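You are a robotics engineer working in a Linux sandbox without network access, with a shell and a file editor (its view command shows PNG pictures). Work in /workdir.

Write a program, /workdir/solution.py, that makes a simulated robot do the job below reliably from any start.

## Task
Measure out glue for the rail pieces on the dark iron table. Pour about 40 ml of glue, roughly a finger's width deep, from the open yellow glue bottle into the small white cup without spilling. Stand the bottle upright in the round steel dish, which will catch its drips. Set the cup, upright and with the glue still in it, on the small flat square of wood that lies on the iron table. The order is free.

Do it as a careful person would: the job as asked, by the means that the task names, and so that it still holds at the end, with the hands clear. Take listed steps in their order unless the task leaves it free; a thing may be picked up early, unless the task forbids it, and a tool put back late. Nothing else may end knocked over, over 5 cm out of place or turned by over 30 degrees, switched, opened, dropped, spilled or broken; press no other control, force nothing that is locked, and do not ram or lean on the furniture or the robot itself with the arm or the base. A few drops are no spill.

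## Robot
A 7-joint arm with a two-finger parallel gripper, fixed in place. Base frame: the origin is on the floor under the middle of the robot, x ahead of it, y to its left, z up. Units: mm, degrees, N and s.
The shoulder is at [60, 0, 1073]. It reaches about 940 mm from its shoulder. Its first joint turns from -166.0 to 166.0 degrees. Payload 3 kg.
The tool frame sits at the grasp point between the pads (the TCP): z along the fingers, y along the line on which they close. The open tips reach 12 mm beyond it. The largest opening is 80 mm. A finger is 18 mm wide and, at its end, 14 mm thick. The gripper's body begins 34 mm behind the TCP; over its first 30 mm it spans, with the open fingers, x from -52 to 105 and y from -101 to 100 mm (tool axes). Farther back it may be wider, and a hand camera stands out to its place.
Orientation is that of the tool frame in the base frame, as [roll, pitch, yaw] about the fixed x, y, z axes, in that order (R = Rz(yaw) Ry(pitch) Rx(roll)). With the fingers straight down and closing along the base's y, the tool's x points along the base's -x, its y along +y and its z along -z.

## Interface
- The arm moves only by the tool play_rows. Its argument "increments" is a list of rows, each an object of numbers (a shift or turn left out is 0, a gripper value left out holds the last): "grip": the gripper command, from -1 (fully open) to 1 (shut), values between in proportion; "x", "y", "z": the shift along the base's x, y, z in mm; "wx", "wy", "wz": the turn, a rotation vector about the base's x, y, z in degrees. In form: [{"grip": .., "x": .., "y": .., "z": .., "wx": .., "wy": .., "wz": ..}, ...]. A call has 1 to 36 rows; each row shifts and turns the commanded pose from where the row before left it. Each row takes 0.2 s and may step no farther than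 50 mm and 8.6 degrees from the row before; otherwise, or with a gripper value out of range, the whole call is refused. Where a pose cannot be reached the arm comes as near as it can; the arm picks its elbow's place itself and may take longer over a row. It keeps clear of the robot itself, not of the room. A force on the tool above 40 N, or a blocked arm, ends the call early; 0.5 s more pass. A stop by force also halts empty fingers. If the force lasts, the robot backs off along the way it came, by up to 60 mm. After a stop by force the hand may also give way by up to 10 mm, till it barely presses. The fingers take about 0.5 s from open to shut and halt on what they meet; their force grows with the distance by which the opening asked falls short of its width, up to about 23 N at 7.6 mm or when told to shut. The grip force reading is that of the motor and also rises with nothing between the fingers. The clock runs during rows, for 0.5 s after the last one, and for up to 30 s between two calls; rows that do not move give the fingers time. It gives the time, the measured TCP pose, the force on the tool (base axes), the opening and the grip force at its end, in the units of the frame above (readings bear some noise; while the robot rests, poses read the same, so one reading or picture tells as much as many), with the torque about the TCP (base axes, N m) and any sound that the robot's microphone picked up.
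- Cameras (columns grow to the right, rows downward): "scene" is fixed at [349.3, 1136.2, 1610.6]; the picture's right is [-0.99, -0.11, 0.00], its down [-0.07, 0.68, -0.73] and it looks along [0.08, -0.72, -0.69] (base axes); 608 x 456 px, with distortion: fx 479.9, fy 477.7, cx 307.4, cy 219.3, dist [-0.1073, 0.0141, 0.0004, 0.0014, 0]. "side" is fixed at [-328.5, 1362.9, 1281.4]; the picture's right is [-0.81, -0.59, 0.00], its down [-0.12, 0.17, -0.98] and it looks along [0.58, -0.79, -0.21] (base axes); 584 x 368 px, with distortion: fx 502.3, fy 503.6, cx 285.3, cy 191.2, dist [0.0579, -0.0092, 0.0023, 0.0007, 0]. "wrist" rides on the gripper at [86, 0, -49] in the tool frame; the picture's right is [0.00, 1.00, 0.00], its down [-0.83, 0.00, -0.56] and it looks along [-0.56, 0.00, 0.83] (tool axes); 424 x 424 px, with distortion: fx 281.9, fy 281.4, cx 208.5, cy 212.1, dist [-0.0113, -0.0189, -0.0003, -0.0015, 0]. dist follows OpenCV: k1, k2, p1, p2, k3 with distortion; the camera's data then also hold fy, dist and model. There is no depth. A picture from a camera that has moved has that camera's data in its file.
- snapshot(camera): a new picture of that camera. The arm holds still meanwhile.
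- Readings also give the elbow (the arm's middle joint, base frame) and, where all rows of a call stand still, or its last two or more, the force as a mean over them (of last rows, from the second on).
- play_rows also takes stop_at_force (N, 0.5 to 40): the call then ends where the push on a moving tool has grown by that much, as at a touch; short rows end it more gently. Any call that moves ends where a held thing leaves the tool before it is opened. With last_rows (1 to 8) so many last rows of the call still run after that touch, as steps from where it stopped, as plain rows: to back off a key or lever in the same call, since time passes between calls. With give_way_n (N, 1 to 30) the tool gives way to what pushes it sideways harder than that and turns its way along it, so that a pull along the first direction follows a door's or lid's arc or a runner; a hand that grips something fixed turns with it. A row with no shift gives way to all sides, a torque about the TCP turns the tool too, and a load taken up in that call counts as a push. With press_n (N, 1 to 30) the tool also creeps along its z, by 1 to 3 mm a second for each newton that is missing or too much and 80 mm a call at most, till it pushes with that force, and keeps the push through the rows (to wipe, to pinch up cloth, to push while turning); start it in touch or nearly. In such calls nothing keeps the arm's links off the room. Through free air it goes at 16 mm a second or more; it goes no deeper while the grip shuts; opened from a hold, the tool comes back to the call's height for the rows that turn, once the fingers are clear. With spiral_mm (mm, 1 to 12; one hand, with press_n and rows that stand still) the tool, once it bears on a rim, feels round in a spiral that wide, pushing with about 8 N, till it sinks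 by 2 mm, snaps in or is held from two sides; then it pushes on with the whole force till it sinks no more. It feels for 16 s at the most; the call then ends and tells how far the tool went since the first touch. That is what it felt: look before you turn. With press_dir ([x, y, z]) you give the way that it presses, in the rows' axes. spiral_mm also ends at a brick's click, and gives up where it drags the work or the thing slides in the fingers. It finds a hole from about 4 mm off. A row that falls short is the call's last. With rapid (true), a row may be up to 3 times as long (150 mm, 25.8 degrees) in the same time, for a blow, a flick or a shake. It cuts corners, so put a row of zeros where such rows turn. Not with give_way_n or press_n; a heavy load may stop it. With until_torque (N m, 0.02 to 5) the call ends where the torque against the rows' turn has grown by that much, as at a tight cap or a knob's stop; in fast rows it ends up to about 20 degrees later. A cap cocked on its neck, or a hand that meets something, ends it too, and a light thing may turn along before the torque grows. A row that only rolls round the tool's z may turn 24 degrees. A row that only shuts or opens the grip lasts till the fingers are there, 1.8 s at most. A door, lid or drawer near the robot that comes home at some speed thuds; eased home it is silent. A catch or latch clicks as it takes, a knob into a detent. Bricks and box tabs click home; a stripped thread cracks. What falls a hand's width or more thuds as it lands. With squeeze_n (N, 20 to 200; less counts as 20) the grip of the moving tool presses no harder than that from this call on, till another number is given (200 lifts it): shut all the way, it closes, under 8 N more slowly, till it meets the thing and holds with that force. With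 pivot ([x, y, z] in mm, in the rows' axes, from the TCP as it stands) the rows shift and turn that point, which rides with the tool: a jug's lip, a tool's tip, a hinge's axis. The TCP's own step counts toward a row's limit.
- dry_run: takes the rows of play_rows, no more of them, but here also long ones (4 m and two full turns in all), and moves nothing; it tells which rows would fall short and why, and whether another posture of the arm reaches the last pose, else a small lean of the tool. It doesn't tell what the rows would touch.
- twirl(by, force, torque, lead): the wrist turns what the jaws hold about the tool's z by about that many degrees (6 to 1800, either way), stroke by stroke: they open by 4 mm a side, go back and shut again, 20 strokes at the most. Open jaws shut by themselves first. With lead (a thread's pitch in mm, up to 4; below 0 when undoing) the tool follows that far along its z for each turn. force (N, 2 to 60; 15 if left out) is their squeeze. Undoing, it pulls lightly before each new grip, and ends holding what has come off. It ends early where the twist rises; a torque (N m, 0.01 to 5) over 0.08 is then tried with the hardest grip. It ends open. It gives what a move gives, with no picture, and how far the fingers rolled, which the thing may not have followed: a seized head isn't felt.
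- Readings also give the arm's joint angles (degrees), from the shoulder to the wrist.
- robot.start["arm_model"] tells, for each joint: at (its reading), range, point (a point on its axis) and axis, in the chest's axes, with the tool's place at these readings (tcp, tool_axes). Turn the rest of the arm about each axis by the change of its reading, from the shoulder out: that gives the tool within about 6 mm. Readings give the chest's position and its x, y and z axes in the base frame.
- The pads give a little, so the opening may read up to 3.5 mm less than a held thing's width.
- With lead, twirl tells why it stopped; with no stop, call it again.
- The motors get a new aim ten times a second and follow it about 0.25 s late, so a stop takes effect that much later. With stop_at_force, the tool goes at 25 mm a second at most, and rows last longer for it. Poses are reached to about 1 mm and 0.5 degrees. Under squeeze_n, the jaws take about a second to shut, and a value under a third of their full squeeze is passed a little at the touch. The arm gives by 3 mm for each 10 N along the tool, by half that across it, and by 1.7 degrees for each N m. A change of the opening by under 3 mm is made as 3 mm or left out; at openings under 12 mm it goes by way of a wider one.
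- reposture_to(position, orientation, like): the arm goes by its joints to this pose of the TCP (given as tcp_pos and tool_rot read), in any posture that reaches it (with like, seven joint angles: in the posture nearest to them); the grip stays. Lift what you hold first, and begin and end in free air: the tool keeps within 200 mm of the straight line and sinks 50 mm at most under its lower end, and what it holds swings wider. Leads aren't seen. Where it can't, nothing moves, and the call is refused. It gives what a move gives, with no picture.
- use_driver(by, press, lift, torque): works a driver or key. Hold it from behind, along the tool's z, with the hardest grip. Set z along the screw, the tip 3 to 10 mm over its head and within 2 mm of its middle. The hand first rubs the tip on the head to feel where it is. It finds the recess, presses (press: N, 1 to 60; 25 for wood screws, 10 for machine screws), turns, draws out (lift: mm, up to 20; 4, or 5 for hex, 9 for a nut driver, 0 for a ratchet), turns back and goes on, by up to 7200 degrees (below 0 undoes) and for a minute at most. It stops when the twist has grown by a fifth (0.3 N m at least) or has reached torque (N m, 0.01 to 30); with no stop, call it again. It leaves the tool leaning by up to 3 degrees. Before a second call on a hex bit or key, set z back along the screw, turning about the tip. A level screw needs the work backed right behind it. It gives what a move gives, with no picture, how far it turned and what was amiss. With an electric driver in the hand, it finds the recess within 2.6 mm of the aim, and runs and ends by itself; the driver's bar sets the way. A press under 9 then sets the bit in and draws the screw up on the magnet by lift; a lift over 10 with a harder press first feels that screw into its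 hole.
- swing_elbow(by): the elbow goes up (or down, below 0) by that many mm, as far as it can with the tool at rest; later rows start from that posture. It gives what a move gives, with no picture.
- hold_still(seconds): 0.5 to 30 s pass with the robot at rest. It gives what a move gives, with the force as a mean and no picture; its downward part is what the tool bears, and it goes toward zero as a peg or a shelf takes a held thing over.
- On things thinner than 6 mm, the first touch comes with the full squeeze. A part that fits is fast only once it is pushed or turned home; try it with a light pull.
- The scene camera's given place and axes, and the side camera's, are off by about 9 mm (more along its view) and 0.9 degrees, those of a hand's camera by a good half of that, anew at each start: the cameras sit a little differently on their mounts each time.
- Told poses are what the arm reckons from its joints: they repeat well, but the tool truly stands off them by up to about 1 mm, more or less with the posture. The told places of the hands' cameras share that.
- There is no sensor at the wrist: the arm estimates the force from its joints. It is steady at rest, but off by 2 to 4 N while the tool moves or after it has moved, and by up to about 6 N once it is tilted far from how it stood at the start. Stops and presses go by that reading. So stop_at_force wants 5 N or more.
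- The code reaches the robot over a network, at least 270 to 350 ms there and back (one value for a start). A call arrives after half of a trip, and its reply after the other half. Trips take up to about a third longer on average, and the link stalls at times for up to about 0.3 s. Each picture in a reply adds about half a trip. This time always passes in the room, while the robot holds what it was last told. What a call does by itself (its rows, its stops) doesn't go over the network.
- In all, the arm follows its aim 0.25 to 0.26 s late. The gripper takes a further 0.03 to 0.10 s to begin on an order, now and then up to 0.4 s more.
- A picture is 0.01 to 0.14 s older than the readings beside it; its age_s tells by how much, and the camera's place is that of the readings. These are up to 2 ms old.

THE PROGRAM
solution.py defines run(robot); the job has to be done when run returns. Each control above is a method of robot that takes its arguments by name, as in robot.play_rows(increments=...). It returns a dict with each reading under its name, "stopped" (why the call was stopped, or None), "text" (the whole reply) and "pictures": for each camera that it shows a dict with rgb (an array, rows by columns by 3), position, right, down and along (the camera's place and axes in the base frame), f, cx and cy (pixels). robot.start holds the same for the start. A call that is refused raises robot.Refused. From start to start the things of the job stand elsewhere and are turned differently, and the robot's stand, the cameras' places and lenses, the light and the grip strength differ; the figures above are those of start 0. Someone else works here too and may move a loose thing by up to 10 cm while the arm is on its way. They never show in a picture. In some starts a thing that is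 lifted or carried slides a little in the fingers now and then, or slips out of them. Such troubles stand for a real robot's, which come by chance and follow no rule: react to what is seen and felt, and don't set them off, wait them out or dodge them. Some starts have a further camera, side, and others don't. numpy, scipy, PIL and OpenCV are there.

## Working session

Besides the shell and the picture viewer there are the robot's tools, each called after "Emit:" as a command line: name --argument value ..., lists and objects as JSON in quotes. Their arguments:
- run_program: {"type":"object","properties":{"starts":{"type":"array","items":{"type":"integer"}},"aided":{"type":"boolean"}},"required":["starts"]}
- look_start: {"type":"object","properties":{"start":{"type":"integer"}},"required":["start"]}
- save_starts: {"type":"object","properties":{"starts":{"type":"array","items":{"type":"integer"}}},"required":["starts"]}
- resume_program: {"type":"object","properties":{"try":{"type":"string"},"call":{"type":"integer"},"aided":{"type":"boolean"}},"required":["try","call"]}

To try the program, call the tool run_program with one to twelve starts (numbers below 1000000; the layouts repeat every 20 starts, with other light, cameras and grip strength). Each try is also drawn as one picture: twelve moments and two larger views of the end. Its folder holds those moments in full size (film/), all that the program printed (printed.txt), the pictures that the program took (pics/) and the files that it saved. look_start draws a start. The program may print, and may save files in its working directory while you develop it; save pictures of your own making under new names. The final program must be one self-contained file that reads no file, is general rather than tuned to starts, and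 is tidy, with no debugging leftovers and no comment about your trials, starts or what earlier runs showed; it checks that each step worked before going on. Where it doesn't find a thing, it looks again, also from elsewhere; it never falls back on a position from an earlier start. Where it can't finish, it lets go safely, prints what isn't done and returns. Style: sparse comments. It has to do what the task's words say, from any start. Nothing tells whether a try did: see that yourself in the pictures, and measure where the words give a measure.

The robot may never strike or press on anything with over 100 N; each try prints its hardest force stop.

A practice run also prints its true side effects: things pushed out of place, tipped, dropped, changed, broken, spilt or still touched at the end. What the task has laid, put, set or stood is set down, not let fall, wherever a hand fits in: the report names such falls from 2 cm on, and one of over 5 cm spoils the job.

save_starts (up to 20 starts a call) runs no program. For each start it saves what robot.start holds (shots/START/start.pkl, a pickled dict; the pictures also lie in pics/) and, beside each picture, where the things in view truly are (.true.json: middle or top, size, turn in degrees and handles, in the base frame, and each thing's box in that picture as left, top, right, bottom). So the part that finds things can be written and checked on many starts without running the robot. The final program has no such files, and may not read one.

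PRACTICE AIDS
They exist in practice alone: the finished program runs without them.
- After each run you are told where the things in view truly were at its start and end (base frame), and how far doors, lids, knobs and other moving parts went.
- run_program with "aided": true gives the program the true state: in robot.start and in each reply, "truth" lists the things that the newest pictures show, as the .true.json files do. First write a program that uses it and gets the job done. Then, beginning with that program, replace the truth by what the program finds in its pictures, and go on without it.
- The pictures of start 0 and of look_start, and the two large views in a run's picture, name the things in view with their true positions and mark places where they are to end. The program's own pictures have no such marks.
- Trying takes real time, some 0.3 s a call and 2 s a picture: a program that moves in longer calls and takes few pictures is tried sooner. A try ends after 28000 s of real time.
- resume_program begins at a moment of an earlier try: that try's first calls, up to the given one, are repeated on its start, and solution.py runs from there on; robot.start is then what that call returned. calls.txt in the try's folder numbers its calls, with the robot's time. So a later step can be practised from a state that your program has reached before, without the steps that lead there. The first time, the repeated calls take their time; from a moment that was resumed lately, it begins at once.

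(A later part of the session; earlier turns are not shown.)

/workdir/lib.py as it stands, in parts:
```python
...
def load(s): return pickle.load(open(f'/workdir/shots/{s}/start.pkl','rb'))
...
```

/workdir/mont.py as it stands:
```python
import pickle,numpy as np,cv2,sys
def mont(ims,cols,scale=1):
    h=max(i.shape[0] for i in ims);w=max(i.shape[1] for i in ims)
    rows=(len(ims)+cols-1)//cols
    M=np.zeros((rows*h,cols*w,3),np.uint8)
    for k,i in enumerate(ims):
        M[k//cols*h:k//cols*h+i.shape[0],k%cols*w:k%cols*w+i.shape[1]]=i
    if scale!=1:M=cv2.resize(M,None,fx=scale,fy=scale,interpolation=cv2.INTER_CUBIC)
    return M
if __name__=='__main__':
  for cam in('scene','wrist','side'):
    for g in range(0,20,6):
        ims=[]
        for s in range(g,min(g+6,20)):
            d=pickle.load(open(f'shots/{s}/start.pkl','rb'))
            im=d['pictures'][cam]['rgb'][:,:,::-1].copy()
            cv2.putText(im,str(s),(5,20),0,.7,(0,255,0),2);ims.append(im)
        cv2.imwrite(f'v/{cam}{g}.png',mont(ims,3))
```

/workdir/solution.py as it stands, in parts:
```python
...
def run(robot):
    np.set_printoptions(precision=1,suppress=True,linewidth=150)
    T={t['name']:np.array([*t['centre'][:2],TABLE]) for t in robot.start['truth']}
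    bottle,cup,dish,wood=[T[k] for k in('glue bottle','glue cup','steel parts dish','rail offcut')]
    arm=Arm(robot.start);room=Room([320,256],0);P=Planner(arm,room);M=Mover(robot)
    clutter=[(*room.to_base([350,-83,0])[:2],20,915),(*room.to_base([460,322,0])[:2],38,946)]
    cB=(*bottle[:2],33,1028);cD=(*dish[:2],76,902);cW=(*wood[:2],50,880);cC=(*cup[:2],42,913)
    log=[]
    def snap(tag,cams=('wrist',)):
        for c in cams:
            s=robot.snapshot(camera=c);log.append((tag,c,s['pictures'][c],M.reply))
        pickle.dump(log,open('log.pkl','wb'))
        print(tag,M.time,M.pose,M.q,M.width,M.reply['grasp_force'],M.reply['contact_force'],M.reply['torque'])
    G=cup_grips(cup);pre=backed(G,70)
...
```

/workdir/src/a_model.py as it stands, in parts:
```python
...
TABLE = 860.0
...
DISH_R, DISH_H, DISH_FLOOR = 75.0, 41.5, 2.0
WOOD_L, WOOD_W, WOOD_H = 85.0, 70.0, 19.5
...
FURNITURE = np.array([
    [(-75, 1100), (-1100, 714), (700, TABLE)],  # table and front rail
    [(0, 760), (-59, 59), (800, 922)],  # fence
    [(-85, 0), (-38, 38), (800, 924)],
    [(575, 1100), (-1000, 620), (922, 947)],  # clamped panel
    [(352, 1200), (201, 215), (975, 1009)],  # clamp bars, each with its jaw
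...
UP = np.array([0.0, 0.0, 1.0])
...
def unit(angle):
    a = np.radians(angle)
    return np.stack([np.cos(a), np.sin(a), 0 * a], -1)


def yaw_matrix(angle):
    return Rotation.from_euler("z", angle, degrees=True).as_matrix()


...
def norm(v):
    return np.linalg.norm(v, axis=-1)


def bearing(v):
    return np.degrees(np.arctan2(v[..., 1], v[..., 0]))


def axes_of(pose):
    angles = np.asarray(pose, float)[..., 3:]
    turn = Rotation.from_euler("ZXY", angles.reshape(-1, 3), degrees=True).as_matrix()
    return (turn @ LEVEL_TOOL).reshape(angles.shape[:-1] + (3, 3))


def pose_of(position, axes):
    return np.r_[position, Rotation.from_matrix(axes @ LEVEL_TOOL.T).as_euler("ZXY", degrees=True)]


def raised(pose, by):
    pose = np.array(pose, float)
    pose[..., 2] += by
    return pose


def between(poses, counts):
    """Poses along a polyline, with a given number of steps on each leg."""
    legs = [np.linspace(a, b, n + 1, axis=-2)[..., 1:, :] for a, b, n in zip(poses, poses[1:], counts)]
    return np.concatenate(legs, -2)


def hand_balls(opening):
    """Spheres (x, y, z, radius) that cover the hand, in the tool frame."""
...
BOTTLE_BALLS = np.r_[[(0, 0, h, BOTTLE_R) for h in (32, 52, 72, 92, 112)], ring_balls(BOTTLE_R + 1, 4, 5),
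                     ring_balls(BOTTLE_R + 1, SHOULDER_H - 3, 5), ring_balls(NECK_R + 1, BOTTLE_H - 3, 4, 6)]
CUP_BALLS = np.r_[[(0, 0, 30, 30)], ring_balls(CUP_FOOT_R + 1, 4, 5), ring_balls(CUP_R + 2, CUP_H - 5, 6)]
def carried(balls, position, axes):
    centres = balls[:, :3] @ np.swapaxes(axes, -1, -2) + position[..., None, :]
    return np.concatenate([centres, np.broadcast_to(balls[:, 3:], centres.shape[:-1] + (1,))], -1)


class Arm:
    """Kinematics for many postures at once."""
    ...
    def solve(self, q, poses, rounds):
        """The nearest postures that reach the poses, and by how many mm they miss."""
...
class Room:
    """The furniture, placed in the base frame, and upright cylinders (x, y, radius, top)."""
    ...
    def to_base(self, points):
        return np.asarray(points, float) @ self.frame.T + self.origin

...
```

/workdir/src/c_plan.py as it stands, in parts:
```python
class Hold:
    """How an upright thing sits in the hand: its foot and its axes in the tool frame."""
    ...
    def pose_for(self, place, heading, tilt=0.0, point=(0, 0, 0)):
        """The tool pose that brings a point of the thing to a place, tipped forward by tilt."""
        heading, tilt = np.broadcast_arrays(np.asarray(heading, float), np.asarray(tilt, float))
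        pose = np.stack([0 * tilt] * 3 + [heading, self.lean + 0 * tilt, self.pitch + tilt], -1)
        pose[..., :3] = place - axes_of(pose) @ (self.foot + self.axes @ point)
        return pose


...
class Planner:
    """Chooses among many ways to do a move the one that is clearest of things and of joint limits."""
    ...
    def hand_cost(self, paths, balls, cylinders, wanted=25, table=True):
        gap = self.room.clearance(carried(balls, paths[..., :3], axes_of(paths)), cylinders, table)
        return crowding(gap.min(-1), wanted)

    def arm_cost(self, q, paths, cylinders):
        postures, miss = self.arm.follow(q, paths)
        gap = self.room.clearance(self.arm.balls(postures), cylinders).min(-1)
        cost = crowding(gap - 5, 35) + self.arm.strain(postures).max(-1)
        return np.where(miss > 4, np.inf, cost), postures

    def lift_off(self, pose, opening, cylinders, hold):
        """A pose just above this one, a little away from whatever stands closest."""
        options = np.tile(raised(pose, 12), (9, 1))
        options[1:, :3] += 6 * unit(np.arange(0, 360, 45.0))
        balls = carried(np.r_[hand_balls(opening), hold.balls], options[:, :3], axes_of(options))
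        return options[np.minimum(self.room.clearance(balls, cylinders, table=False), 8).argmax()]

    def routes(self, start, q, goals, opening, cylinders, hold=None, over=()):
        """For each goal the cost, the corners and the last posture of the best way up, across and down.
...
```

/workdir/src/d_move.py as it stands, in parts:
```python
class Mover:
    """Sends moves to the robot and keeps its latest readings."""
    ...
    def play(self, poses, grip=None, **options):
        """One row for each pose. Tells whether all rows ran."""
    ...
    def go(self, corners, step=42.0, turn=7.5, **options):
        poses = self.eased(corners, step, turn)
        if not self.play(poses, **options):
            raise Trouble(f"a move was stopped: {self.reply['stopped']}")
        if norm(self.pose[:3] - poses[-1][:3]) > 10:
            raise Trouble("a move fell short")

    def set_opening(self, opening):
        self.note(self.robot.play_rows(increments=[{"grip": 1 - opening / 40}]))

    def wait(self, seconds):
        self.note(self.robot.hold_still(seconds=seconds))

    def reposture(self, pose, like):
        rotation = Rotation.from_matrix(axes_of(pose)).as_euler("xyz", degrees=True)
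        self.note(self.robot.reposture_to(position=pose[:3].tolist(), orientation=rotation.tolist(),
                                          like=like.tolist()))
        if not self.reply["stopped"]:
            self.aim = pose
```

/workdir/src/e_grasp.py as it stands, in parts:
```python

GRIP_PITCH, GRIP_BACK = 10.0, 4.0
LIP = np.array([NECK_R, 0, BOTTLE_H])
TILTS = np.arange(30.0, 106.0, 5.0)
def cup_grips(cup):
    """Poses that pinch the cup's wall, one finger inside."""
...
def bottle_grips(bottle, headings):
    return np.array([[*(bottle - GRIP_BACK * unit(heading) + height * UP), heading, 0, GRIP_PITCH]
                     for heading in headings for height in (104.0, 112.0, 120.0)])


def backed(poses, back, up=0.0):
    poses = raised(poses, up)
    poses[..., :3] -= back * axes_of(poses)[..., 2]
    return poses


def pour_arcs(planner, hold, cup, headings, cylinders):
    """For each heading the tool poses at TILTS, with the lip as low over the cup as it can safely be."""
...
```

View /workdir/v/b.png

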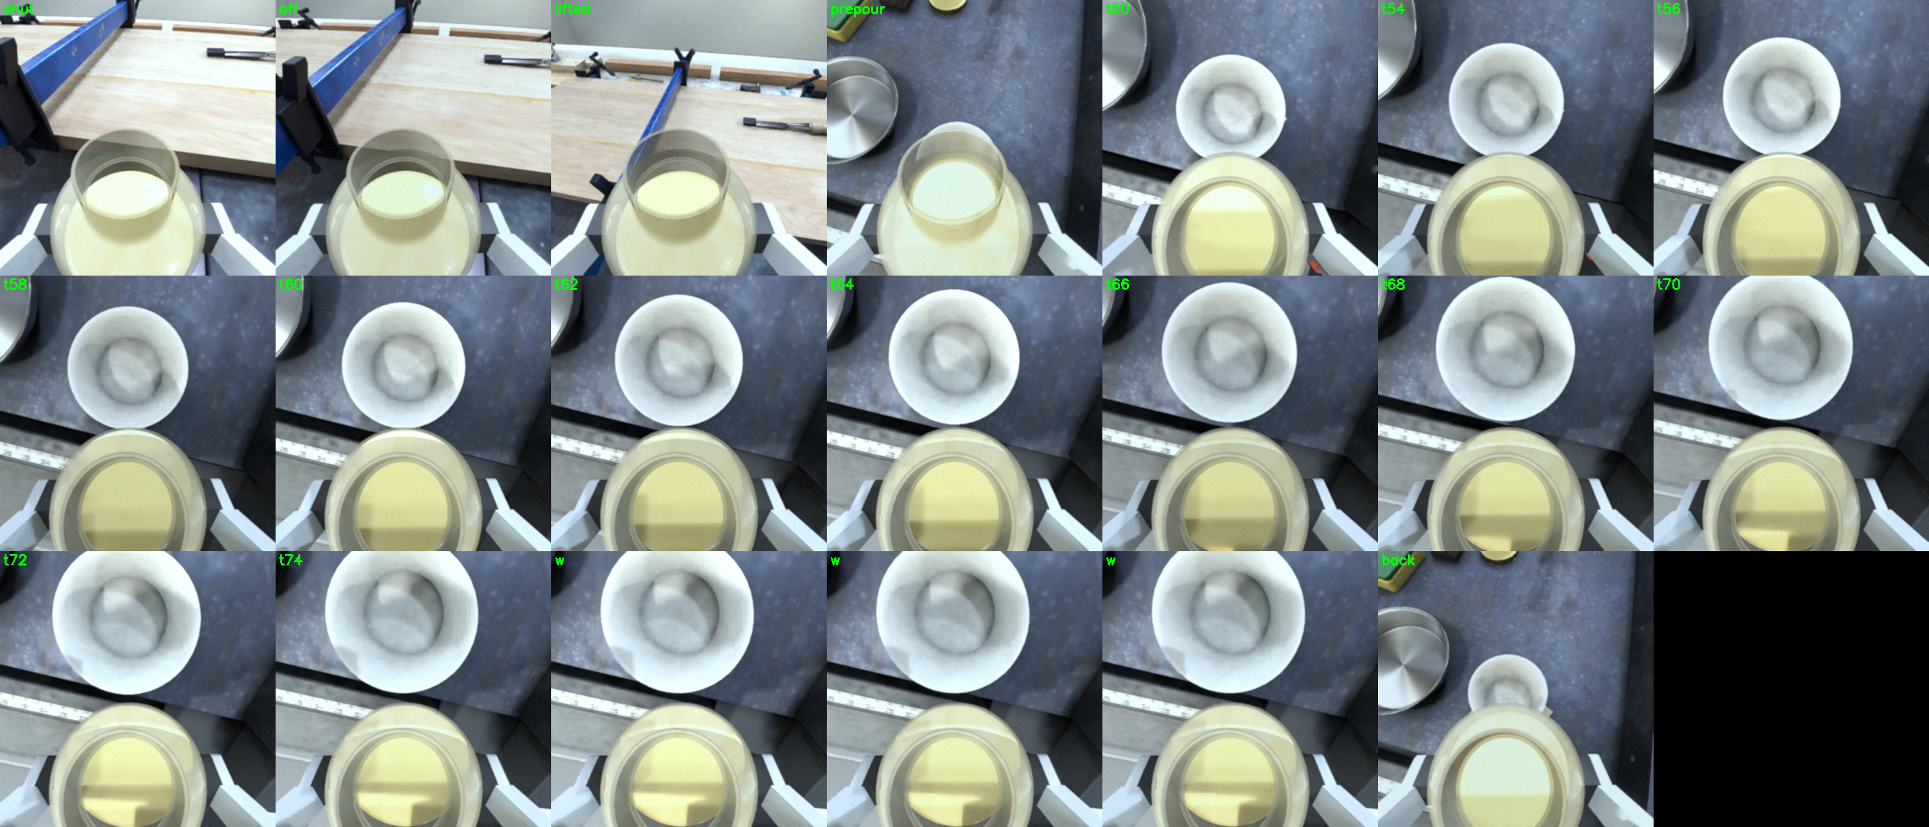

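View /workdir/v/a.png

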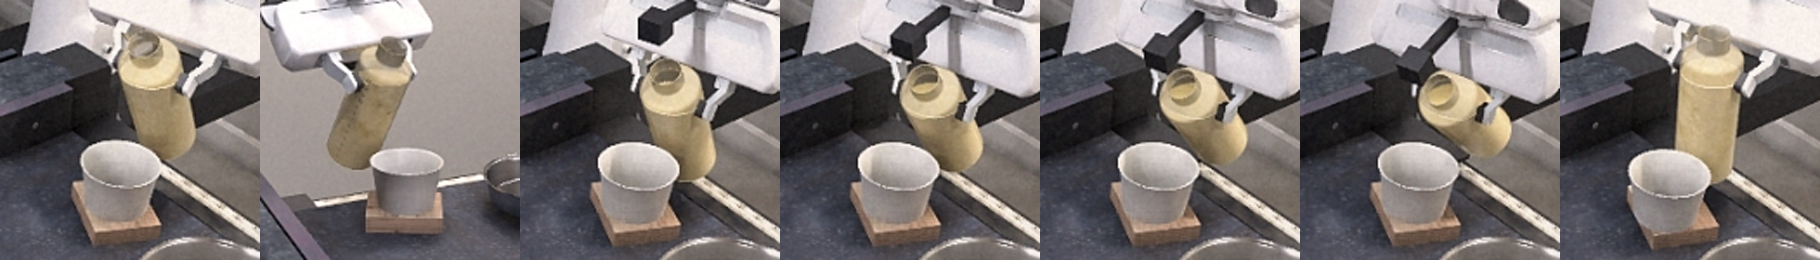

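```bash
cd /workdir; cat > src/b_see.py <<'E'


class View:
    """An undistorted picture with its camera; mount corrects the camera's place (mm) and turn."""

    def __init__(self, picture, mount=None, hidden=None):
        self.picture = picture
        self.axes = Rotation.from_matrix(np.c_[picture["right"], picture["down"], picture["along"]]).as_matrix()
        self.position = np.array(picture["position"], float)
        if mount is not None:
            self.position = self.position + self.axes @ mount[:3]
            self.axes = self.axes @ Rotation.from_rotvec(mount[3:], degrees=True).as_matrix()
        self.lens = np.array([[picture["f"], 0, picture["cx"]],
                              [0, picture.get("fy", picture["f"]), picture["cy"]], [0, 0, 1]])
        size = picture["rgb"].shape[1::-1]
        u, v = cv2.initUndistortRectifyMap(self.lens, np.array(picture.get("dist", [0.0] * 5)), None, self.lens,
                                           size, cv2.CV_32FC1)
        self.rgb = cv2.remap(picture["rgb"], u, v, cv2.INTER_CUBIC)
        self.seen = ((u > 1) & (v > 1) & (u < size[0] - 2) & (v < size[1] - 2)).astype(np.uint8)
        self.channels = {}
        if hidden is not None:
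            self.hide(hidden)

    def hide(self, balls):
        """Leaves out what lies behind these spheres."""
        around = np.r_[np.eye(3), -np.eye(3), np.array(list(itertools.product((-1, 1), repeat=3))) / 3 ** 0.5]
        for ball in balls:
            pixels = self.project(ball[:3] + 1.1 * ball[3] * around)
            if np.abs(pixels).max() < 3000:
                cv2.fillConvexPoly(self.seen, cv2.convexHull(np.int32(pixels)), 0)
        self.channels = {}

    def project(self, points):
        p = (points - self.position).astype(np.float32) @ (self.axes @ self.lens.T).astype(np.float32)
        return np.where(p[..., 2:] > 5, p[..., :2] / np.maximum(p[..., 2:], 5), np.float32(-9999))

    def rays(self, pixels):
        rays = np.c_[pixels, np.ones(len(pixels))] @ np.linalg.inv(self.lens).T @ self.axes.T
        return rays / norm(rays)[:, None]

    def channel(self, name):
        if name not in self.channels:
            r, g, b = np.moveaxis(cv2.GaussianBlur(self.rgb.astype(np.float32), (0, 0), 0.6), -1, 0) + 15
            self.channels[name] = np.where(self.seen, {
                "bright": lambda: np.log(r + g + b),
                "white": lambda: np.log(np.minimum(np.minimum(r, g), b)),
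                "red": lambda: np.log(r),
                "warm": lambda: np.log(r / b),
                "yellow": lambda: np.log(g / b),
                "blue": lambda: np.clip(np.log(b / r), 0.45, 1.0),
            }[name](), np.float32(np.nan))
        return self.channels[name]

    def sample(self, name, points):
        """The channel's values where the points appear; NaN for those out of sight."""
        pixels = self.project(points).reshape(-1, points.shape[-2], 2)
        values = [cv2.remap(self.channel(name), part, None, cv2.INTER_LINEAR, borderValue=np.nan)
                  for part in np.array_split(pixels, len(pixels) // 30000 + 1)]
        return np.concatenate(values).reshape(points.shape[:-1])

    def step(self, name, inside, outside, full):
        """How much higher the channel is inside an outline than outside, levelling off near full."""
        return np.tanh((self.sample(name, inside) - self.sample(name, outside)) / full)


def placed(points, guesses):
    """The points shifted by each guess's x and y and, if it has a third number, turned by that."""
    if guesses.shape[1] > 2:
        points = points @ np.swapaxes(yaw_matrix(guesses[:, 2]), 1, 2)
    return points + np.c_[guesses[:, :2], np.zeros(len(guesses))][:, None]


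def circle(radius, z, count=32):
    return radius * unit(np.arange(count) * 360 / count) + z * UP


def grid(*ranges):
    return np.stack(np.meshgrid(*ranges, indexing="ij"), -1).reshape(-1, len(ranges)).astype(float)


def rate(outline, views, guesses, blur, least=0.5):
    """The mean evidence for each guess; too little of its outline in sight counts against it."""
    scores = []
    for part in np.array_split(guesses, len(guesses) // 4000 + 1):
        evidence = np.stack([outline(view, part, blur) for view in views], 1)
        count = np.maximum(np.isfinite(evidence).sum((1, 2)), least * evidence.shape[2] * len(views) ** 0.5)
        scores.append(np.nansum(evidence, (1, 2)) / count)
    return np.concatenate(scores)


def climb(outline, views, guess, steps, blurs, least=0.5):
    """Moves a guess to where it rates best, in steps that shrink with the blur."""
    around = grid(*[(0, -1, 1, -2, 2)] * len(guess)) * steps
    for blur in blurs:
        for _ in range(6):
            guesses = guess + around * blur / 3
            scores = rate(outline, views, guesses, blur, least)
            guess = guesses[scores.argmax()]
            if scores.argmax() == 0:
                break
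    return guess, scores.max()


def search(outline, views, guesses, steps, blurs, least=0.5):
    """The best place for an outline among rough guesses, and its rating."""
    scores = rate(outline, views, guesses, blurs[0], least)
    found = []
    for _ in range(5):
        if scores.max() > 0.5 * max([score for _, score in found], default=-2):
            best = guesses[scores.argmax()]
            found.append(climb(outline, views, best, steps, blurs, least))
            scores[norm(guesses[:, :2] - best[:2]) < 4 * blurs[0]] = -2
    return max(found, key=lambda item: item[1])


def line(a, b, count):
    return np.linspace(a, b, count, dtype=float)


def rough_furniture(view, guesses, blur):
    """The blue clamp bars, the panel's edge and the white scale, as seen from afar."""
    x, y = np.eye(3)[:2]
    bars = np.concatenate([line((375, box[1].mean(), box[2].mean()), (min(box[0, 1], 900) - 35, box[1].mean(),
                                box[2].mean()), 10 if box[0, 1] > 900 else 5) for box in FURNITURE[4::2]])
    panel, scale = line((575, -500, 947), (575, 550, 947), 14), line((-50, 160, 856), (-50, 660, 856), 8)
    pairs = [("blue", bars, bars + 70 * y, 0.3), ("blue", bars, bars - 70 * y, 0.3),
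             ("warm", panel + 1.5 * blur * x, panel - (25 + 1.5 * blur) * x, 0.2),
             ("white", scale, scale + 28 * x, 0.8), ("white", scale, scale - 28 * x, 0.8)]
    return np.concatenate([view.step(name, placed(a, guesses), placed(b, guesses), full)
                           for name, a, b, full in pairs], -1)


def furniture_outline(view, guesses, blur):
    x, y = np.eye(3)[:2] * blur
    panel, front = line((575, -300, 947), (575, 550, 947), 30), line((0, 150, TABLE), (0, 690, TABLE), 20)
    bar, fence = line((360, 208, 1009), (520, 208, 1009), 12), line((20, 59, 922), (550, 59, 922), 20)
    side = np.sign((view.position - placed(bar[:1], guesses)[0, 0]) @ unit(guesses[0, 2] + 90))
    bar = bar - (0, 7 * side, 0)
    pairs = [("red", panel + x, panel - x, 0.6), ("bright", front + x, front - x, 0.6),
             ("blue", bar + side * y, bar - side * y, 0.3), ("red", fence - y, fence + y, 0.4)]
    return np.concatenate([view.step(name, placed(a, guesses), placed(b, guesses), full)
                           for name, a, b, full in pairs], -1)
E
cat > t_reg.py <<'E'
from lib import load,truth,mont
import time
exec(open('src/a_model.py').read()+open('src/b_see.py').read())
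np.set_printoptions(precision=1,suppress=True)
for s in range(20):
    d=load(s);t=time.time();o=[]
    for cam in('scene','side'):
        g,sc=search(rough_furniture,[View(d['pictures'][cam])],grid(np.arange(-500,501,25),np.arange(-500,501,25),np.arange(-180,180,4)),(1,1,.15),(20,10,5),least=1)
        o.append((g,round(float(sc),2),-g[:2]@yaw_matrix(g[2])[:2,:2]))
    print(s,*o[0],'|',*o[1],round(time.time()-t,1))
E
python3 t_reg.py
```

```text
0 [326.7 236.7   0.2] 0.73 [-327.7 -235.2] | [303.3 253.3   2. ] 0.61 [-312.  -242.6] 2.8
1 [363.3 -83.3 -45.5] 0.64 [-314.1 -200.7] | [ 421.7 -130.   -45.2] 0.43 [-389.2 -207.9] 2.8
2 [328.3 265.   -0.8] 0.42 [-324.8 -269.3] | [316.7 273.3  -0.8] 0.47 [-313.1 -277.5] 2.6
3 [373.3 -60.  -45.8] 0.62 [-303.5 -225.6] | [340.  -68.3 -44.5] 0.57 [-290.4 -189.6] 2.9
4 [395.  -90.  -45.2] 0.19 [-342.  -217.2] | [376.7 -86.7 -46.2] 0.41 [-323.1 -212.2] 2.7
5 [436.7  18.3  44.2] 0.29 [-325.6  291.6] | [421.7  35.   44.5] 0.34 [-325.3  270.6] 2.8
6 [368.3 255.   -1.5] 0.35 [-361.5 -264.6] | [188.3 -30.   -3. ] 0.13 [-189.6   20.1] 3.0
7 [366.7 241.7   0.2] 0.41 [-367.7 -240.1] | [ 371.7 -550.    -0.2] 0.38 [-374.1  548.4] 3.0
8 [303.3 251.7  -0.5] 0.25 [-301.1 -254.3] | [ 395.  -473.3   -7.2] 0.3 [-451.6  419.7] 2.9
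9 [301.7 260.   -0.8] 0.48 [-298.2 -263.9] | [ 63.3 330.   -6. ] 0.15 [ -28.5 -334.8] 2.8
10 [368.3 -51.7 -46.8] 0.55 [-290.  -232.9] | [393.3 -61.7 -43.5] 0.52 [-327.8 -226. ] 2.8
11 [386.7 -60.  -45. ] 0.48 [-315.8 -231. ] | [355.   31.7 -53.5] 0.28 [-185.7 -304.2] 3.4
12 [320.  255.    0.8] 0.34 [-323.3 -250.8] | [330.  261.7   0.5] 0.18 [-332.3 -258.8] 3.0
13 [ 356.7 -556.7    1.2] 0.46 [-344.4  564.3] | [361.7 178.3  -0.5] 0.39 [-360.1 -181.5] 3.0
14 [318.3 270.   -3.2] 0.27 [-302.5 -287.6] | [323.3 208.3   1. ] 0.38 [-326.9 -202.7] 2.8
15 [ 391.7 -111.7  -44.5] 0.27 [-357.6 -194.9] | [ 101.7 -121.7  -24.5] 0.28 [-143.    68.6] 3.1
16 [ 66.7 391.7  43.5] 0.57 [-318.  -238.2] | [146.7 431.7  45.5] 0.49 [-410.7 -197.9] 2.6
17 [360.  -81.7 -45.5] 0.59 [-310.6 -199.5] | [-200.  -508.3  -49.5] 0.34 [-256.7  482.2] 3.2
18 [366.7 -68.3 -45. ] 0.52 [-307.6 -211. ] | [353.3 -78.3 -44. ] 0.34 [-308.6 -189.1] 2.9
19 [365.  -70.  -45.2] 0.43 [-306.7 -209.9] | [386.7 -80.  -44.5] 0.42 [-331.9 -214. ] 2.7
```

```bash
cd /workdir; cat >> src/b_see.py <<'E'


def find_room(views):
    span = np.arange(-500, 501, 25)
    guess, score = search(rough_furniture, views, grid(span, span, np.arange(-180, 180, 4)), (1, 1, 0.15),
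                          (20, 10, 5), least=1)
    return Room(guess[:2], guess[2]), score


def refine_room(room, views):
    guess, score = climb(furniture_outline, views, np.r_[room.origin[:2], room.yaw], (1, 1, 0.15), (12, 6, 3, 2))
    return Room(guess[:2], guess[2]), score


def calibrate(views):
    """How the wrist camera really sits, from points matched between views and the table's height."""
    sift = cv2.SIFT_create(contrastThreshold=0.012)
    features = [sift.detectAndCompute(cv2.cvtColor(view.rgb, cv2.COLOR_RGB2GRAY),
                                      cv2.erode(view.seen, np.ones((9, 9)))) for view in views]
    index, rays = [], []
    for pair in itertools.combinations([i for i, (keys, _) in enumerate(features) if len(keys) > 20], 2):
        matches = [(a.queryIdx, a.trainIdx) for a, b in cv2.BFMatcher().knnMatch(
            features[pair[0]][1], features[pair[1]][1], k=2) if a.distance < 0.78 * b.distance]
        if len(matches) > 8:
            index += [pair] * len(matches)
            rays.append(np.stack([views[i].rays(np.array([features[i][0][k].pt for k in keys]) - 0.25) @ views[i].axes
                                  for i, keys in zip(pair, zip(*matches))], 1))
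    if len(index) < 60:
        return np.zeros(6)
    index, rays = np.array(index), np.concatenate(rays)
    axes, places = np.array([view.axes for view in views])[index], np.array([view.position for view in views])[index]

    def crossing(mount):
        origins = places + axes @ mount[:3]
        turned = rays @ Rotation.from_rotvec(mount[3:], degrees=True).as_matrix().T
        a, b = np.einsum("nkij,nkj->kni", axes, turned)
        normal, base = np.cross(a, b), origins[:, 1] - origins[:, 0]
        sine = norm(normal) + 1e-6
        depth = (np.cross(base, b) * normal).sum(1) / sine ** 2
        pixels = (base * normal).sum(1) / sine / (np.abs(depth) + 100) * views[0].lens[0, 0]
        return pixels, (origins[:, 0, 2] + depth * a[:, 2] - TABLE) * sine

    def residuals(mount, matched, flat):
        pixels, height = crossing(mount)
        return np.r_[pixels[matched], 0.7 * height[flat], mount / (6, 6, 6, 0.7, 0.7, 0.7)]

    mount = np.zeros(6)
    for off, above in ((10, 6), (3, 3), (1.5, 1.5)):
        pixels, height = crossing(mount)
        matched = np.abs(pixels) < off
        mount = least_squares(residuals, mount, args=(matched, matched & (np.abs(height) < above)),
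                              loss="cauchy", f_scale=0.6).x
    return mount
E
cat >> src/e_grasp.py <<'E'


def camera_pose(target, distance, heading, pitch):
    """The tool pose from which the wrist camera looks straight at a point."""
    pose = np.array([0, 0, 0, heading, 0, pitch], float)
    pose[:3] = target - axes_of(pose) @ (CAMERA_AT + distance * CAMERA_ALONG)
    return pose
E
sed -i 's/^UP = np.array.*/CAMERA_AT, CAMERA_ALONG = np.array([86.0, 0.0, -49.0]), np.array([-0.56, 0.0, 0.83])\n&/' src/a_model.py
python3 - <<'E'
s=open('/workdir/src/e_grasp.py').read()
s=s.replace("GRIP_PITCH, GRIP_BACK = 10.0, 4.0","GRIP_PITCH, GRIP_BACK = 14.0, 3.0").replace("(104.0, 112.0, 120.0)","(100.0, 105.0, 110.0)")
open('/workdir/src/e_grasp.py','w').write(s)
E
cat > exp2.py <<'E'

import pickle
def run(robot):
    log=[]
    try: run2(robot,log)
    except Exception as e: print('FAILED',repr(e)[:200])
    pickle.dump(log,open('log.pkl','wb'))
def run2(robot,log):
    np.set_printoptions(precision=1,suppress=True,linewidth=150)
    T={};full={}
    def upd(r):
        for t in r['truth']:
            c=np.array(t['centre']);n=t['name']
            if n in T and norm(c-T[n])>3 and n not in held: print('   MOVED',n,T[n],c,M.time)
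            T[n]=c;full[n]=t
    held=[];M=Mover(robot);upd(robot.start)
    def at(n): return np.r_[T[n][:2],TABLE]
    arm=Arm(robot.start)
    def snap(tag,cams=('wrist',)):
        for c in cams[::-1]:
            s=robot.snapshot(camera=c);upd(s);log.append((tag,c,s['pictures'][c],M.reply,s['truth']))
        ex=''
        if held: ex=((T[held[0]]-M.pose[:3])@axes_of(M.pose),full[held[0]]['tilt'],held[0] in[t['name'] for t in s['truth']])
        print(tag,M.time,M.pose,M.width,M.reply['grasp_force'],M.reply['contact_force'][2],*ex)
        return s['pictures'][cams[0]]
    def view(p,mount=None): return View(p,mount,carried(hand_balls(M.width)[-8:],M.pose[:3],axes_of(M.pose)))
    pics=robot.start['pictures'];sc=View(pics['scene']);first=[sc,view(pics['wrist'])]
    mid=sc.position+sc.axes[:,2]*(TABLE-sc.position[2])/sc.axes[2,2];b=bearing(mid-arm.shoulder)
    V=[]
    for db in sorted((-22,22),key=lambda d:abs(b+d-bearing(M.pose[:3]-arm.shoulder))):
        M.go([*(arm.shoulder+400*unit(b+db))[:2],1290,180+b+db*.3,0,92]);V.append(view(snap('over')))
    room,score=find_room(first+V);print('room',room.origin,room.yaw,score);P=Planner(arm,room)
    tall=[(0,0,3000,1050)]
    for tgt,h,p in(((270,200),135,68),((330,130),200,62),((300,20),250,72)):
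        g=camera_pose(room.to_base([*tgt,TABLE]),450,room.yaw+h,p)
        c,ways,q=P.routes(M.pose,M.q,g[None],80,tall);print(c,q)
        if np.isfinite(c[0]): M.go(ways[0]);V.append(view(snap('survey')))
    mount=calibrate(V);print('mount',mount.round(2).tolist())
    W=[View(v.picture,mount) for v in V]
    for w,v in zip(W,V): w.seen=v.seen
    room,score=refine_room(room,W);print('room',room.origin,room.yaw,score);P=Planner(arm,room)
    B,C,D,Wd='glue bottle','glue cup','steel parts dish','rail offcut'
    clutter=[(*room.to_base([350,-83,0])[:2],20,915),(*room.to_base([460,319,0])[:2],38,946)]
    def cyl(*names): return clutter+[(*T[n][:2],{B:33,C:42,D:76,Wd:50}[n],full[n]['foot_top_z'][1]) for n in names]
    for _ in range(3):
        cup=at(C);G=cup_grips(cup);pre=backed(G,70)
        c=P.hand_cost(between([pre,G],[5]),hand_balls(40),cyl(B,D,Wd))+np.abs(G[:,5]-85)/60
        k=np.argsort(c)[:40];G,pre,c=G[k],pre[k],c[k]
        c2,ways,q=P.routes(M.pose,M.q,pre,40,cyl(B,C,D,Wd))
        i=np.argmin(c+c2);print(c[i],c2[i]);assert np.isfinite(c[i]+c2[i])
        M.go(ways[i],grip=0.0);snap('precup')
        if norm(at(C)-cup)<3:break
    M.go(G[i],20);M.set_opening(0);snap('cup');held.append(C)
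    H=Hold(M.pose,cup,CUP_BALLS);M.go(P.lift_off(M.pose,4,cyl(B,D,Wd),H),12);snap('cupoff')
    for _ in range(3):
        wood=at(Wd);goals=H.pose_for(wood+(WOOD_H+8)*UP,M.pose[3]+np.arange(-180,180,15.))
        c,ways,q=P.routes(M.pose,M.q,goals,4,cyl(B,D),H,cyl(Wd)[-1:]);i=np.argmin(c);print(c[i],ways[i][1,2]);assert np.isfinite(c[i])
        M.go(ways[i],25,6);snap('overwood',('wrist','scene'))
        if norm(at(Wd)-wood)<3:break
    assert M.width>1.5
    M.play([raised(M.aim,-2*k) for k in range(1,7)],stop_at_force=6);snap('down')
    M.set_opening(36);M.go(backed(M.aim,70),20);snap('placed');held.clear()
    for _ in range(3):
        bottle=at(B)
        G=bottle_grips(bottle,bearing(bottle-arm.shoulder)+np.arange(-70,71,5.));pre=backed(G,80,30);top=raised(pre,130)
        paths=between([G,pre,top],[5,4]);paths=np.concatenate([G[:,None],paths],1)
        c=P.hand_cost(paths,hand_balls(80),cyl(C,D,Wd))+(G[:,2]-TABLE-100)/50
        k=np.argsort(c)[:24];k=k[np.isfinite(c[k])]
        b=bearing(bottle-arm.shoulder)
        seeds=np.array([[b-s*e*.6,30,s*e,100,s*120,40,s*50] for s in(-1,1) for e in(-50,-25,0,25,50)],float)
        kk=np.repeat(k,len(seeds));q,miss=arm.solve(np.tile(seeds,(len(k),1)),G[kk],30)
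        c2,Q=P.arm_cost(q,paths[kk],cyl(C,D,Wd));c2+=c[kk]
        j=np.argmin(c2);i=kk[j];print(c2[j],c[i],G[i],Q[j,0]);assert np.isfinite(c2[j])
        M.go(raised(M.aim,1170-M.aim[2]),grip=-1);M.reposture(top[i],Q[j,-1]);snap('top')
        M.go(pre[i]);snap('pre')
        if norm(at(B)-bottle)<3:break
    M.go(G[i],20);snap('at');M.set_opening(0);held.append(B);snap('shut')
    H=Hold(M.pose,bottle,BOTTLE_BALLS)
    M.go(P.lift_off(M.pose,64,cyl(C,D,Wd),H),12);snap('off')
    for _ in range(3):
        cup=at(C)+WOOD_H*UP
        heads=np.arange(0,360,15.);arcs,hs=pour_arcs(P,H,cup,heads,cyl(C,D,Wd))
        c,ways,q=P.routes(M.pose,M.q,raised(arcs[:,0],15),64,cyl(C,D,Wd),H);c2,Q=P.arm_cost(q,arcs,cyl(C,D,Wd));c3=c+c2+hs[:,7]/25
        i=np.argmin(c3);print(heads[i],c[i],c2[i],hs[i,7],ways[i][1,2]);assert np.isfinite(c3[i])
        M.go(ways[i][:2],25,5);snap('lifted')
        M.go(ways[i][1:],25,5);snap('prepour',('wrist','scene'))
        if norm(at(C)[:2]-cup[:2])<3:break
    def arc(t): return np.array([np.interp(t,TILTS,a) for a in arcs[i].T])
    M.go(raised(arc(50),30),20,4);snap('t50')
    off=M.pose[5]-H.pitch-full[B]['tilt'];print('pivot',off);assert abs(off)<12
    ax=Rotation.from_euler('ZY',[M.pose[3],full[B]['tilt']],degrees=True).as_matrix()
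    H.axes=axes_of(M.pose).T@ax;H.foot=(T[B]-84*ax[:,2]-M.pose[:3])@axes_of(M.pose);H.pitch+=off
    arcs,hs=pour_arcs(P,H,cup,heads[i:i+1],cyl(C,D,Wd));i=0
    M.go(arc(54),20,4);snap('t54')
    extra=0
    for t in range(56,84,2):
        M.play([arc(t)]);M.wait(1);v=View(snap(f't{t}'),mount)
        y=v.sample('yellow',cup+circle(27,6)[None]);y=np.nanpercentile(y,10);print('   y',y)
        extra+=y>.17
        if extra>=2:break
    for _ in range(5): M.wait(1);snap('w')
    snap('w',('wrist','scene'))
    M.go([arc(t) for t in(55,45)]+[raised(arc(30),15)],20,6);snap('back')
    for _ in range(3):
        dish=at(D);goals=H.pose_for(dish+(DISH_FLOOR+10)*UP,M.pose[3]+np.arange(-180,180,10.))
        c,ways,q=P.routes(M.pose,M.q,goals,64,cyl(C,Wd),H,cyl(D)[-1:]);i=np.argmin(c);print(c[i],ways[i][1:3]);assert np.isfinite(c[i])
        M.go(ways[i][:3],25,6);snap('overdish',('wrist','scene'))
        if norm(at(D)-dish)<3:break
    M.go(ways[i][3],20);M.play([raised(M.aim,-2*k) for k in range(1,10)],stop_at_force=7);snap('indish')
    M.set_opening(80);M.go([backed(M.aim,30),backed(M.aim,80,40)],20);snap('left');print(M.q)
E
cat src/a_model.py src/b_see.py src/c_plan.py src/d_move.py src/e_grasp.py exp2.py > solution.py
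```

```text
(no output)
```

Emit:
run_program --starts '[9]' --aided true

```text
start 9: the program ran to its end; ended at 59 s after 35 calls; force stops 0; side effects: none; picture: runs/005_start9/film.png
truly, at the start (base frame, mm): glue bottle middle [812.0, 348.0, 944.0], turned 29.0 degrees; glue cup middle [580.0, 418.0, 886.0], turned -49.0 degrees; steel parts dish middle [426.0, 633.0, 881.0], turned 67.0 degrees; rail offcut middle [391.0, 466.0, 870.0], turned -115.0 degrees; fence lock lever middle [197.0, 256.0, 777.0], turned to -0.0 degrees (shut 0.0, open 75.0)
truly, at the end (base frame, mm): glue bottle middle [831.0, 359.0, 944.0], turned 30.0 degrees; glue cup middle [389.0, 468.0, 906.0], turned -48.0 degrees; steel parts dish middle [426.0, 633.0, 881.0], turned 67.0 degrees; rail offcut middle [391.0, 466.0, 870.0], turned -115.0 degrees; upper right bar clamp tail stop middle [882.0, 464.0, 986.0], slid to 0.0 (shut -337.0, open 180.0); upper right bar clamp pull pin middle [873.0, 464.0, 934.0], slid to -0.0 (shut 0.0, open 7.0); fence middle [699.0, 256.0, 891.0], slid to -0.0 (shut -920.0, open 570.0); upper right bar clamp middle [1033.0, 464.0, 990.0], turned -90.0 degrees; red nozzle cover middle [670.0, 173.0, 907.0], turned 90.0 degrees; jar of finishing oil middle [780.0, 575.0, 903.0], turned 90.0 degrees; nozzle cap middle [670.0, 173.0, 886.0], turned 90.0 degrees; middle bar clamp pull pin middle [873.0, 52.0, 964.0], slid to -0.0 (shut 0.0, open 7.0); oil jar lid middle [685.0, 565.0, 865.0], turned 90.0 degrees; middle bar clamp tail stop middle [882.0, 52.0, 912.0], slid to 0.0 (shut -337.0, open 180.0); edge guard middle [1146.0, 259.0, 953.0], turned -91.0 degrees; oil brush middle [745.0, 650.0, 868.0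], turned 178.0 degrees
truly, parts that move: fence lock lever turns from 0 (shut) to 75 (open) degrees: -0 at the start, -0 to -0 on the way, -0 at the end; upper right bar clamp tail stop slides from -337 (shut) to 180 (open) mm: 0 at the start, 0 to 0 on the way, 0 at the end; fence slides from -920 (shut) to 570 (open) mm: -0 at the start, -0 to -0 on the way, -0 at the end; upper right bar clamp pull pin slides from 0 (shut) to 7 (open) mm: -0 at the start, -0 to -0 on the way, -0 at the end; middle bar clamp pull pin slides from 0 (shut) to 7 (open) mm: -0 at the start, -0 to -0 on the way, -0 at the end; middle bar clamp tail stop slides from -337 (shut) to 180 (open) mm: 0 at the start, 0 to 0 on the way, 0 at the end
over 2.1 [ 317.8  305.8 1289.9 -145.5    0.1   92.1] 80.0 0.1 -0.2
over 5.2 [ 457.7   40.1 1289.6 -158.8   -0.1   92.1] 80.0 0.1 0.8
room [305.  258.3   0. ] -0.25 0.5209953308105468
[0.2] [[ 50.   31.3 -21.1  54.9  32.6  99.5  80.9]]
survey 14.3 [ 552.5  480.3 1222.3  134.8    0.    68. ] 80.0 0.0 2.0
[inf] [[ 25.1  45.1  18.1  33.   -3.8 128.3  22.9]]
[0.3] [[ 41.5  11.9 -16.1  80.3  -9.4 101.1 -45.1]]
survey 19.3 [ 584.7  222.9 1220.7 -110.2    0.    71.8] 80.0 0.1 1.6
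mount [2.82, -0.17, 3.39, 0.19, 0.27, 0.33]
room [319.  256.3   0. ] -0.20000000000000004 0.5093769584734416
0.0003323207080364247 0.013000000000000114
precup 23.1 [ 535.9  436.   970.5 -104.8    8.1   84.9] 39.9 0.1 0.8
cup 26.8 [ 544.2  428.   903.3 -104.9    8.5   85. ] 4.2 34.0 3.0
cupoff 28.7 [ 544.3  428.4  916.  -104.8    8.2   85. ] 4.0 34.0 0.4 [ -2.7 -32.8  22.7] 2 True
0.2 956.0
overwood 33.5 [ 354.2  476.3  931.1 -104.8    8.2   84.9] 4.0 33.8 1.8 [ -1.8 -33.2  22. ] 2 True
down 36.4 [ 354.3  476.9  922.3 -104.8    8.9   85.2] 4.0 34.2 6.4 [ -2.3 -33.8  21.7] 0 True
placed 40.5 [ 346.7  484.8  988.9 -104.7    8.4   84.9] 35.9 0.0 0.1 [ -2.3 -32.6  88.7] 0 True
1.175410940923429 1.1477485250636936 [809.  347.7 970.    4.8   0.   14. ] [   9.9   44.8   21.4   85.  -138.3   36.1  -46.2]
top 47.0 [ 732.1  341.1 1148.7    4.7   -0.2   14. ] 79.8 0.1 2.3
pre 49.3 [ 731.9  341.3 1019.6    4.6   -0.1   13.9] 79.8 0.0 2.6
at 52.0 [809.4 347.9 969.7   4.6  -0.1  14.1] 79.8 0.0 2.8
shut 54.2 [809.  347.8 970.1   4.6  -0.   14. ] 60.5 33.5 2.9 [-24.6   0.    9.2] 0 True
off 56.2 [813.1 352.3 982.2   4.6  -0.1  14. ] 60.5 33.6 -1.8 [-24.7  -0.5   9.2] 0 True
0.0 1.5972786317103025 0.0 52.0 1232.2
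FAILED Trouble('a move was stopped: stopped in row 7: the held thing left the tool; the commanded pose is now the measured one')
```

View /workdir/runs/005_start9/film.png

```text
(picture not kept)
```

```bash
cd /workdir; tail -8 runs/005_start9/calls.txt; cat > exp3.py <<'E'

def run(robot):
    np.set_printoptions(precision=1,suppress=True,linewidth=150)
    M=Mover(robot)
    for k in range(9):
        ok=M.play([raised(M.aim,8),raised(M.aim,16)])
        s=robot.snapshot(camera='scene');b=[t for t in s['truth'] if t['name']=='glue bottle'][0]
        print(M.time,M.pose,M.width,M.reply['grasp_force'],M.reply['contact_force'],b['centre'],b['tilt'],M.reply['stopped'])
E
cat src/a_model.py src/b_see.py src/c_plan.py src/d_move.py src/e_grasp.py exp3.py > solution.py
```

```text
28 49.6 s snapshot
29 52.0 s play_rows
30 52.4 s snapshot
31 54.2 s play_rows
32 54.5 s snapshot
33 56.2 s play_rows
34 56.6 s snapshot
35 59.3 s play_rows
```

Emit:
resume_program --try "005_start9" --call 33 --aided true

```text
start 9: the program ran to its end; ended at 72 s after 18 calls; force stops 0; side effects: none; picture: runs/006_start9/film.png
truly, at the start (base frame, mm): glue bottle middle [812.0, 348.0, 944.0], turned 29.0 degrees; glue cup middle [580.0, 418.0, 886.0], turned -49.0 degrees; steel parts dish middle [426.0, 633.0, 881.0], turned 67.0 degrees; rail offcut middle [391.0, 466.0, 870.0], turned -115.0 degrees; fence lock lever middle [197.0, 256.0, 777.0], turned to -0.0 degrees (shut 0.0, open 75.0)
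truly, at the end (base frame, mm): glue bottle middle [816.0, 353.0, 944.0], turned 29.0 degrees; glue cup middle [389.0, 468.0, 906.0], turned -48.0 degrees; steel parts dish middle [426.0, 633.0, 881.0], turned 67.0 degrees; rail offcut middle [391.0, 466.0, 870.0], turned -115.0 degrees; upper right bar clamp tail stop middle [882.0, 464.0, 986.0], slid to 0.0 (shut -337.0, open 180.0); upper right bar clamp pull pin middle [873.0, 464.0, 934.0], slid to -0.0 (shut 0.0, open 7.0); fence middle [699.0, 256.0, 891.0], slid to -0.0 (shut -920.0, open 570.0); upper right bar clamp middle [1033.0, 464.0, 990.0], turned -90.0 degrees; red nozzle cover middle [670.0, 173.0, 907.0], turned 90.0 degrees; jar of finishing oil middle [780.0, 575.0, 903.0], turned 90.0 degrees; nozzle cap middle [670.0, 173.0, 886.0], turned 90.0 degrees; middle bar clamp pull pin middle [873.0, 52.0, 964.0], slid to -0.0 (shut 0.0, open 7.0); oil jar lid middle [685.0, 565.0, 865.0], turned 90.0 degrees; middle bar clamp tail stop middle [882.0, 52.0, 912.0], slid to 0.0 (shut -337.0, open 180.0); edge guard middle [1146.0, 259.0, 953.0], turned -91.0 degrees; oil brush middle [745.0, 650.0, 868.0], turned 178.0 degrees
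truly, parts that move: fence lock lever turns from 0 (shut) to 75 (open) degrees: -0 at the start, -0 to -0 on the way, -0 at the end; upper right bar clamp tail stop slides from -337 (shut) to 180 (open) mm: 0 at the start, 0 to 0 on the way, 0 at the end; fence slides from -920 (shut) to 570 (open) mm: -0 at the start, -0 to -0 on the way, -0 at the end; upper right bar clamp pull pin slides from 0 (shut) to 7 (open) mm: -0 at the start, -0 to -0 on the way, -0 at the end; middle bar clamp pull pin slides from 0 (shut) to 7 (open) mm: -0 at the start, -0 to -0 on the way, -0 at the end; middle bar clamp tail stop slides from -337 (shut) to 180 (open) mm: 0 at the start, 0 to 0 on the way, 0 at the end
57.5 [813.1 352.  997.6   4.7  -0.   14.1] 60.5 33.6 [2.7, 1.7, -2.3] [816.0, 352.0, 972.0] 0 None
59.1 [ 813.4  352.2 1013.8    4.6   -0.    14.1] 60.5 33.7 [3.7, 2.0, -3.4] [816.0, 353.0, 988.0] 0 None
60.8 [ 813.1  352.  1029.9    4.7   -0.    14.1] 60.5 33.9 [4.9, 2.3, -2.1] [816.0, 352.0, 1004.0] 0 None
62.7 [ 813.8  352.3 1047.1    4.6   -0.    14. ] 14.7 0.0 [3.4, 1.5, 1.3] [816.0, 353.0, 944.0] 0 stopped in row 2: the held thing left the tool; the commanded pose is now the measured one
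64.4 [ 813.7  352.4 1063.2    4.6   -0.    14. ] 0.0 23.4 [3.1, 1.2, 1.8] [816.0, 353.0, 944.0] 0 None
66.1 [ 814.2  351.9 1079.1    4.6   -0.    14. ] 0.0 23.2 [3.8, 1.1, 1.8] [816.0, 353.0, 944.0] 0 None
67.7 [ 814.2  352.4 1094.7    4.6   -0.    14. ] 0.0 23.6 [3.4, 0.6, 2.2] [816.0, 353.0, 944.0] 0 None
69.4 [ 813.6  352.8 1111.3    4.6   -0.    14. ] 0.0 24.0 [4.0, 1.0, 1.3] [816.0, 353.0, 944.0] 0 None
71.1 [ 813.8  352.8 1127.2    4.5   -0.    14. ] 0.0 23.5 [3.6, 0.7, 1.5] [816.0, 353.0, 944.0] 0 None
```

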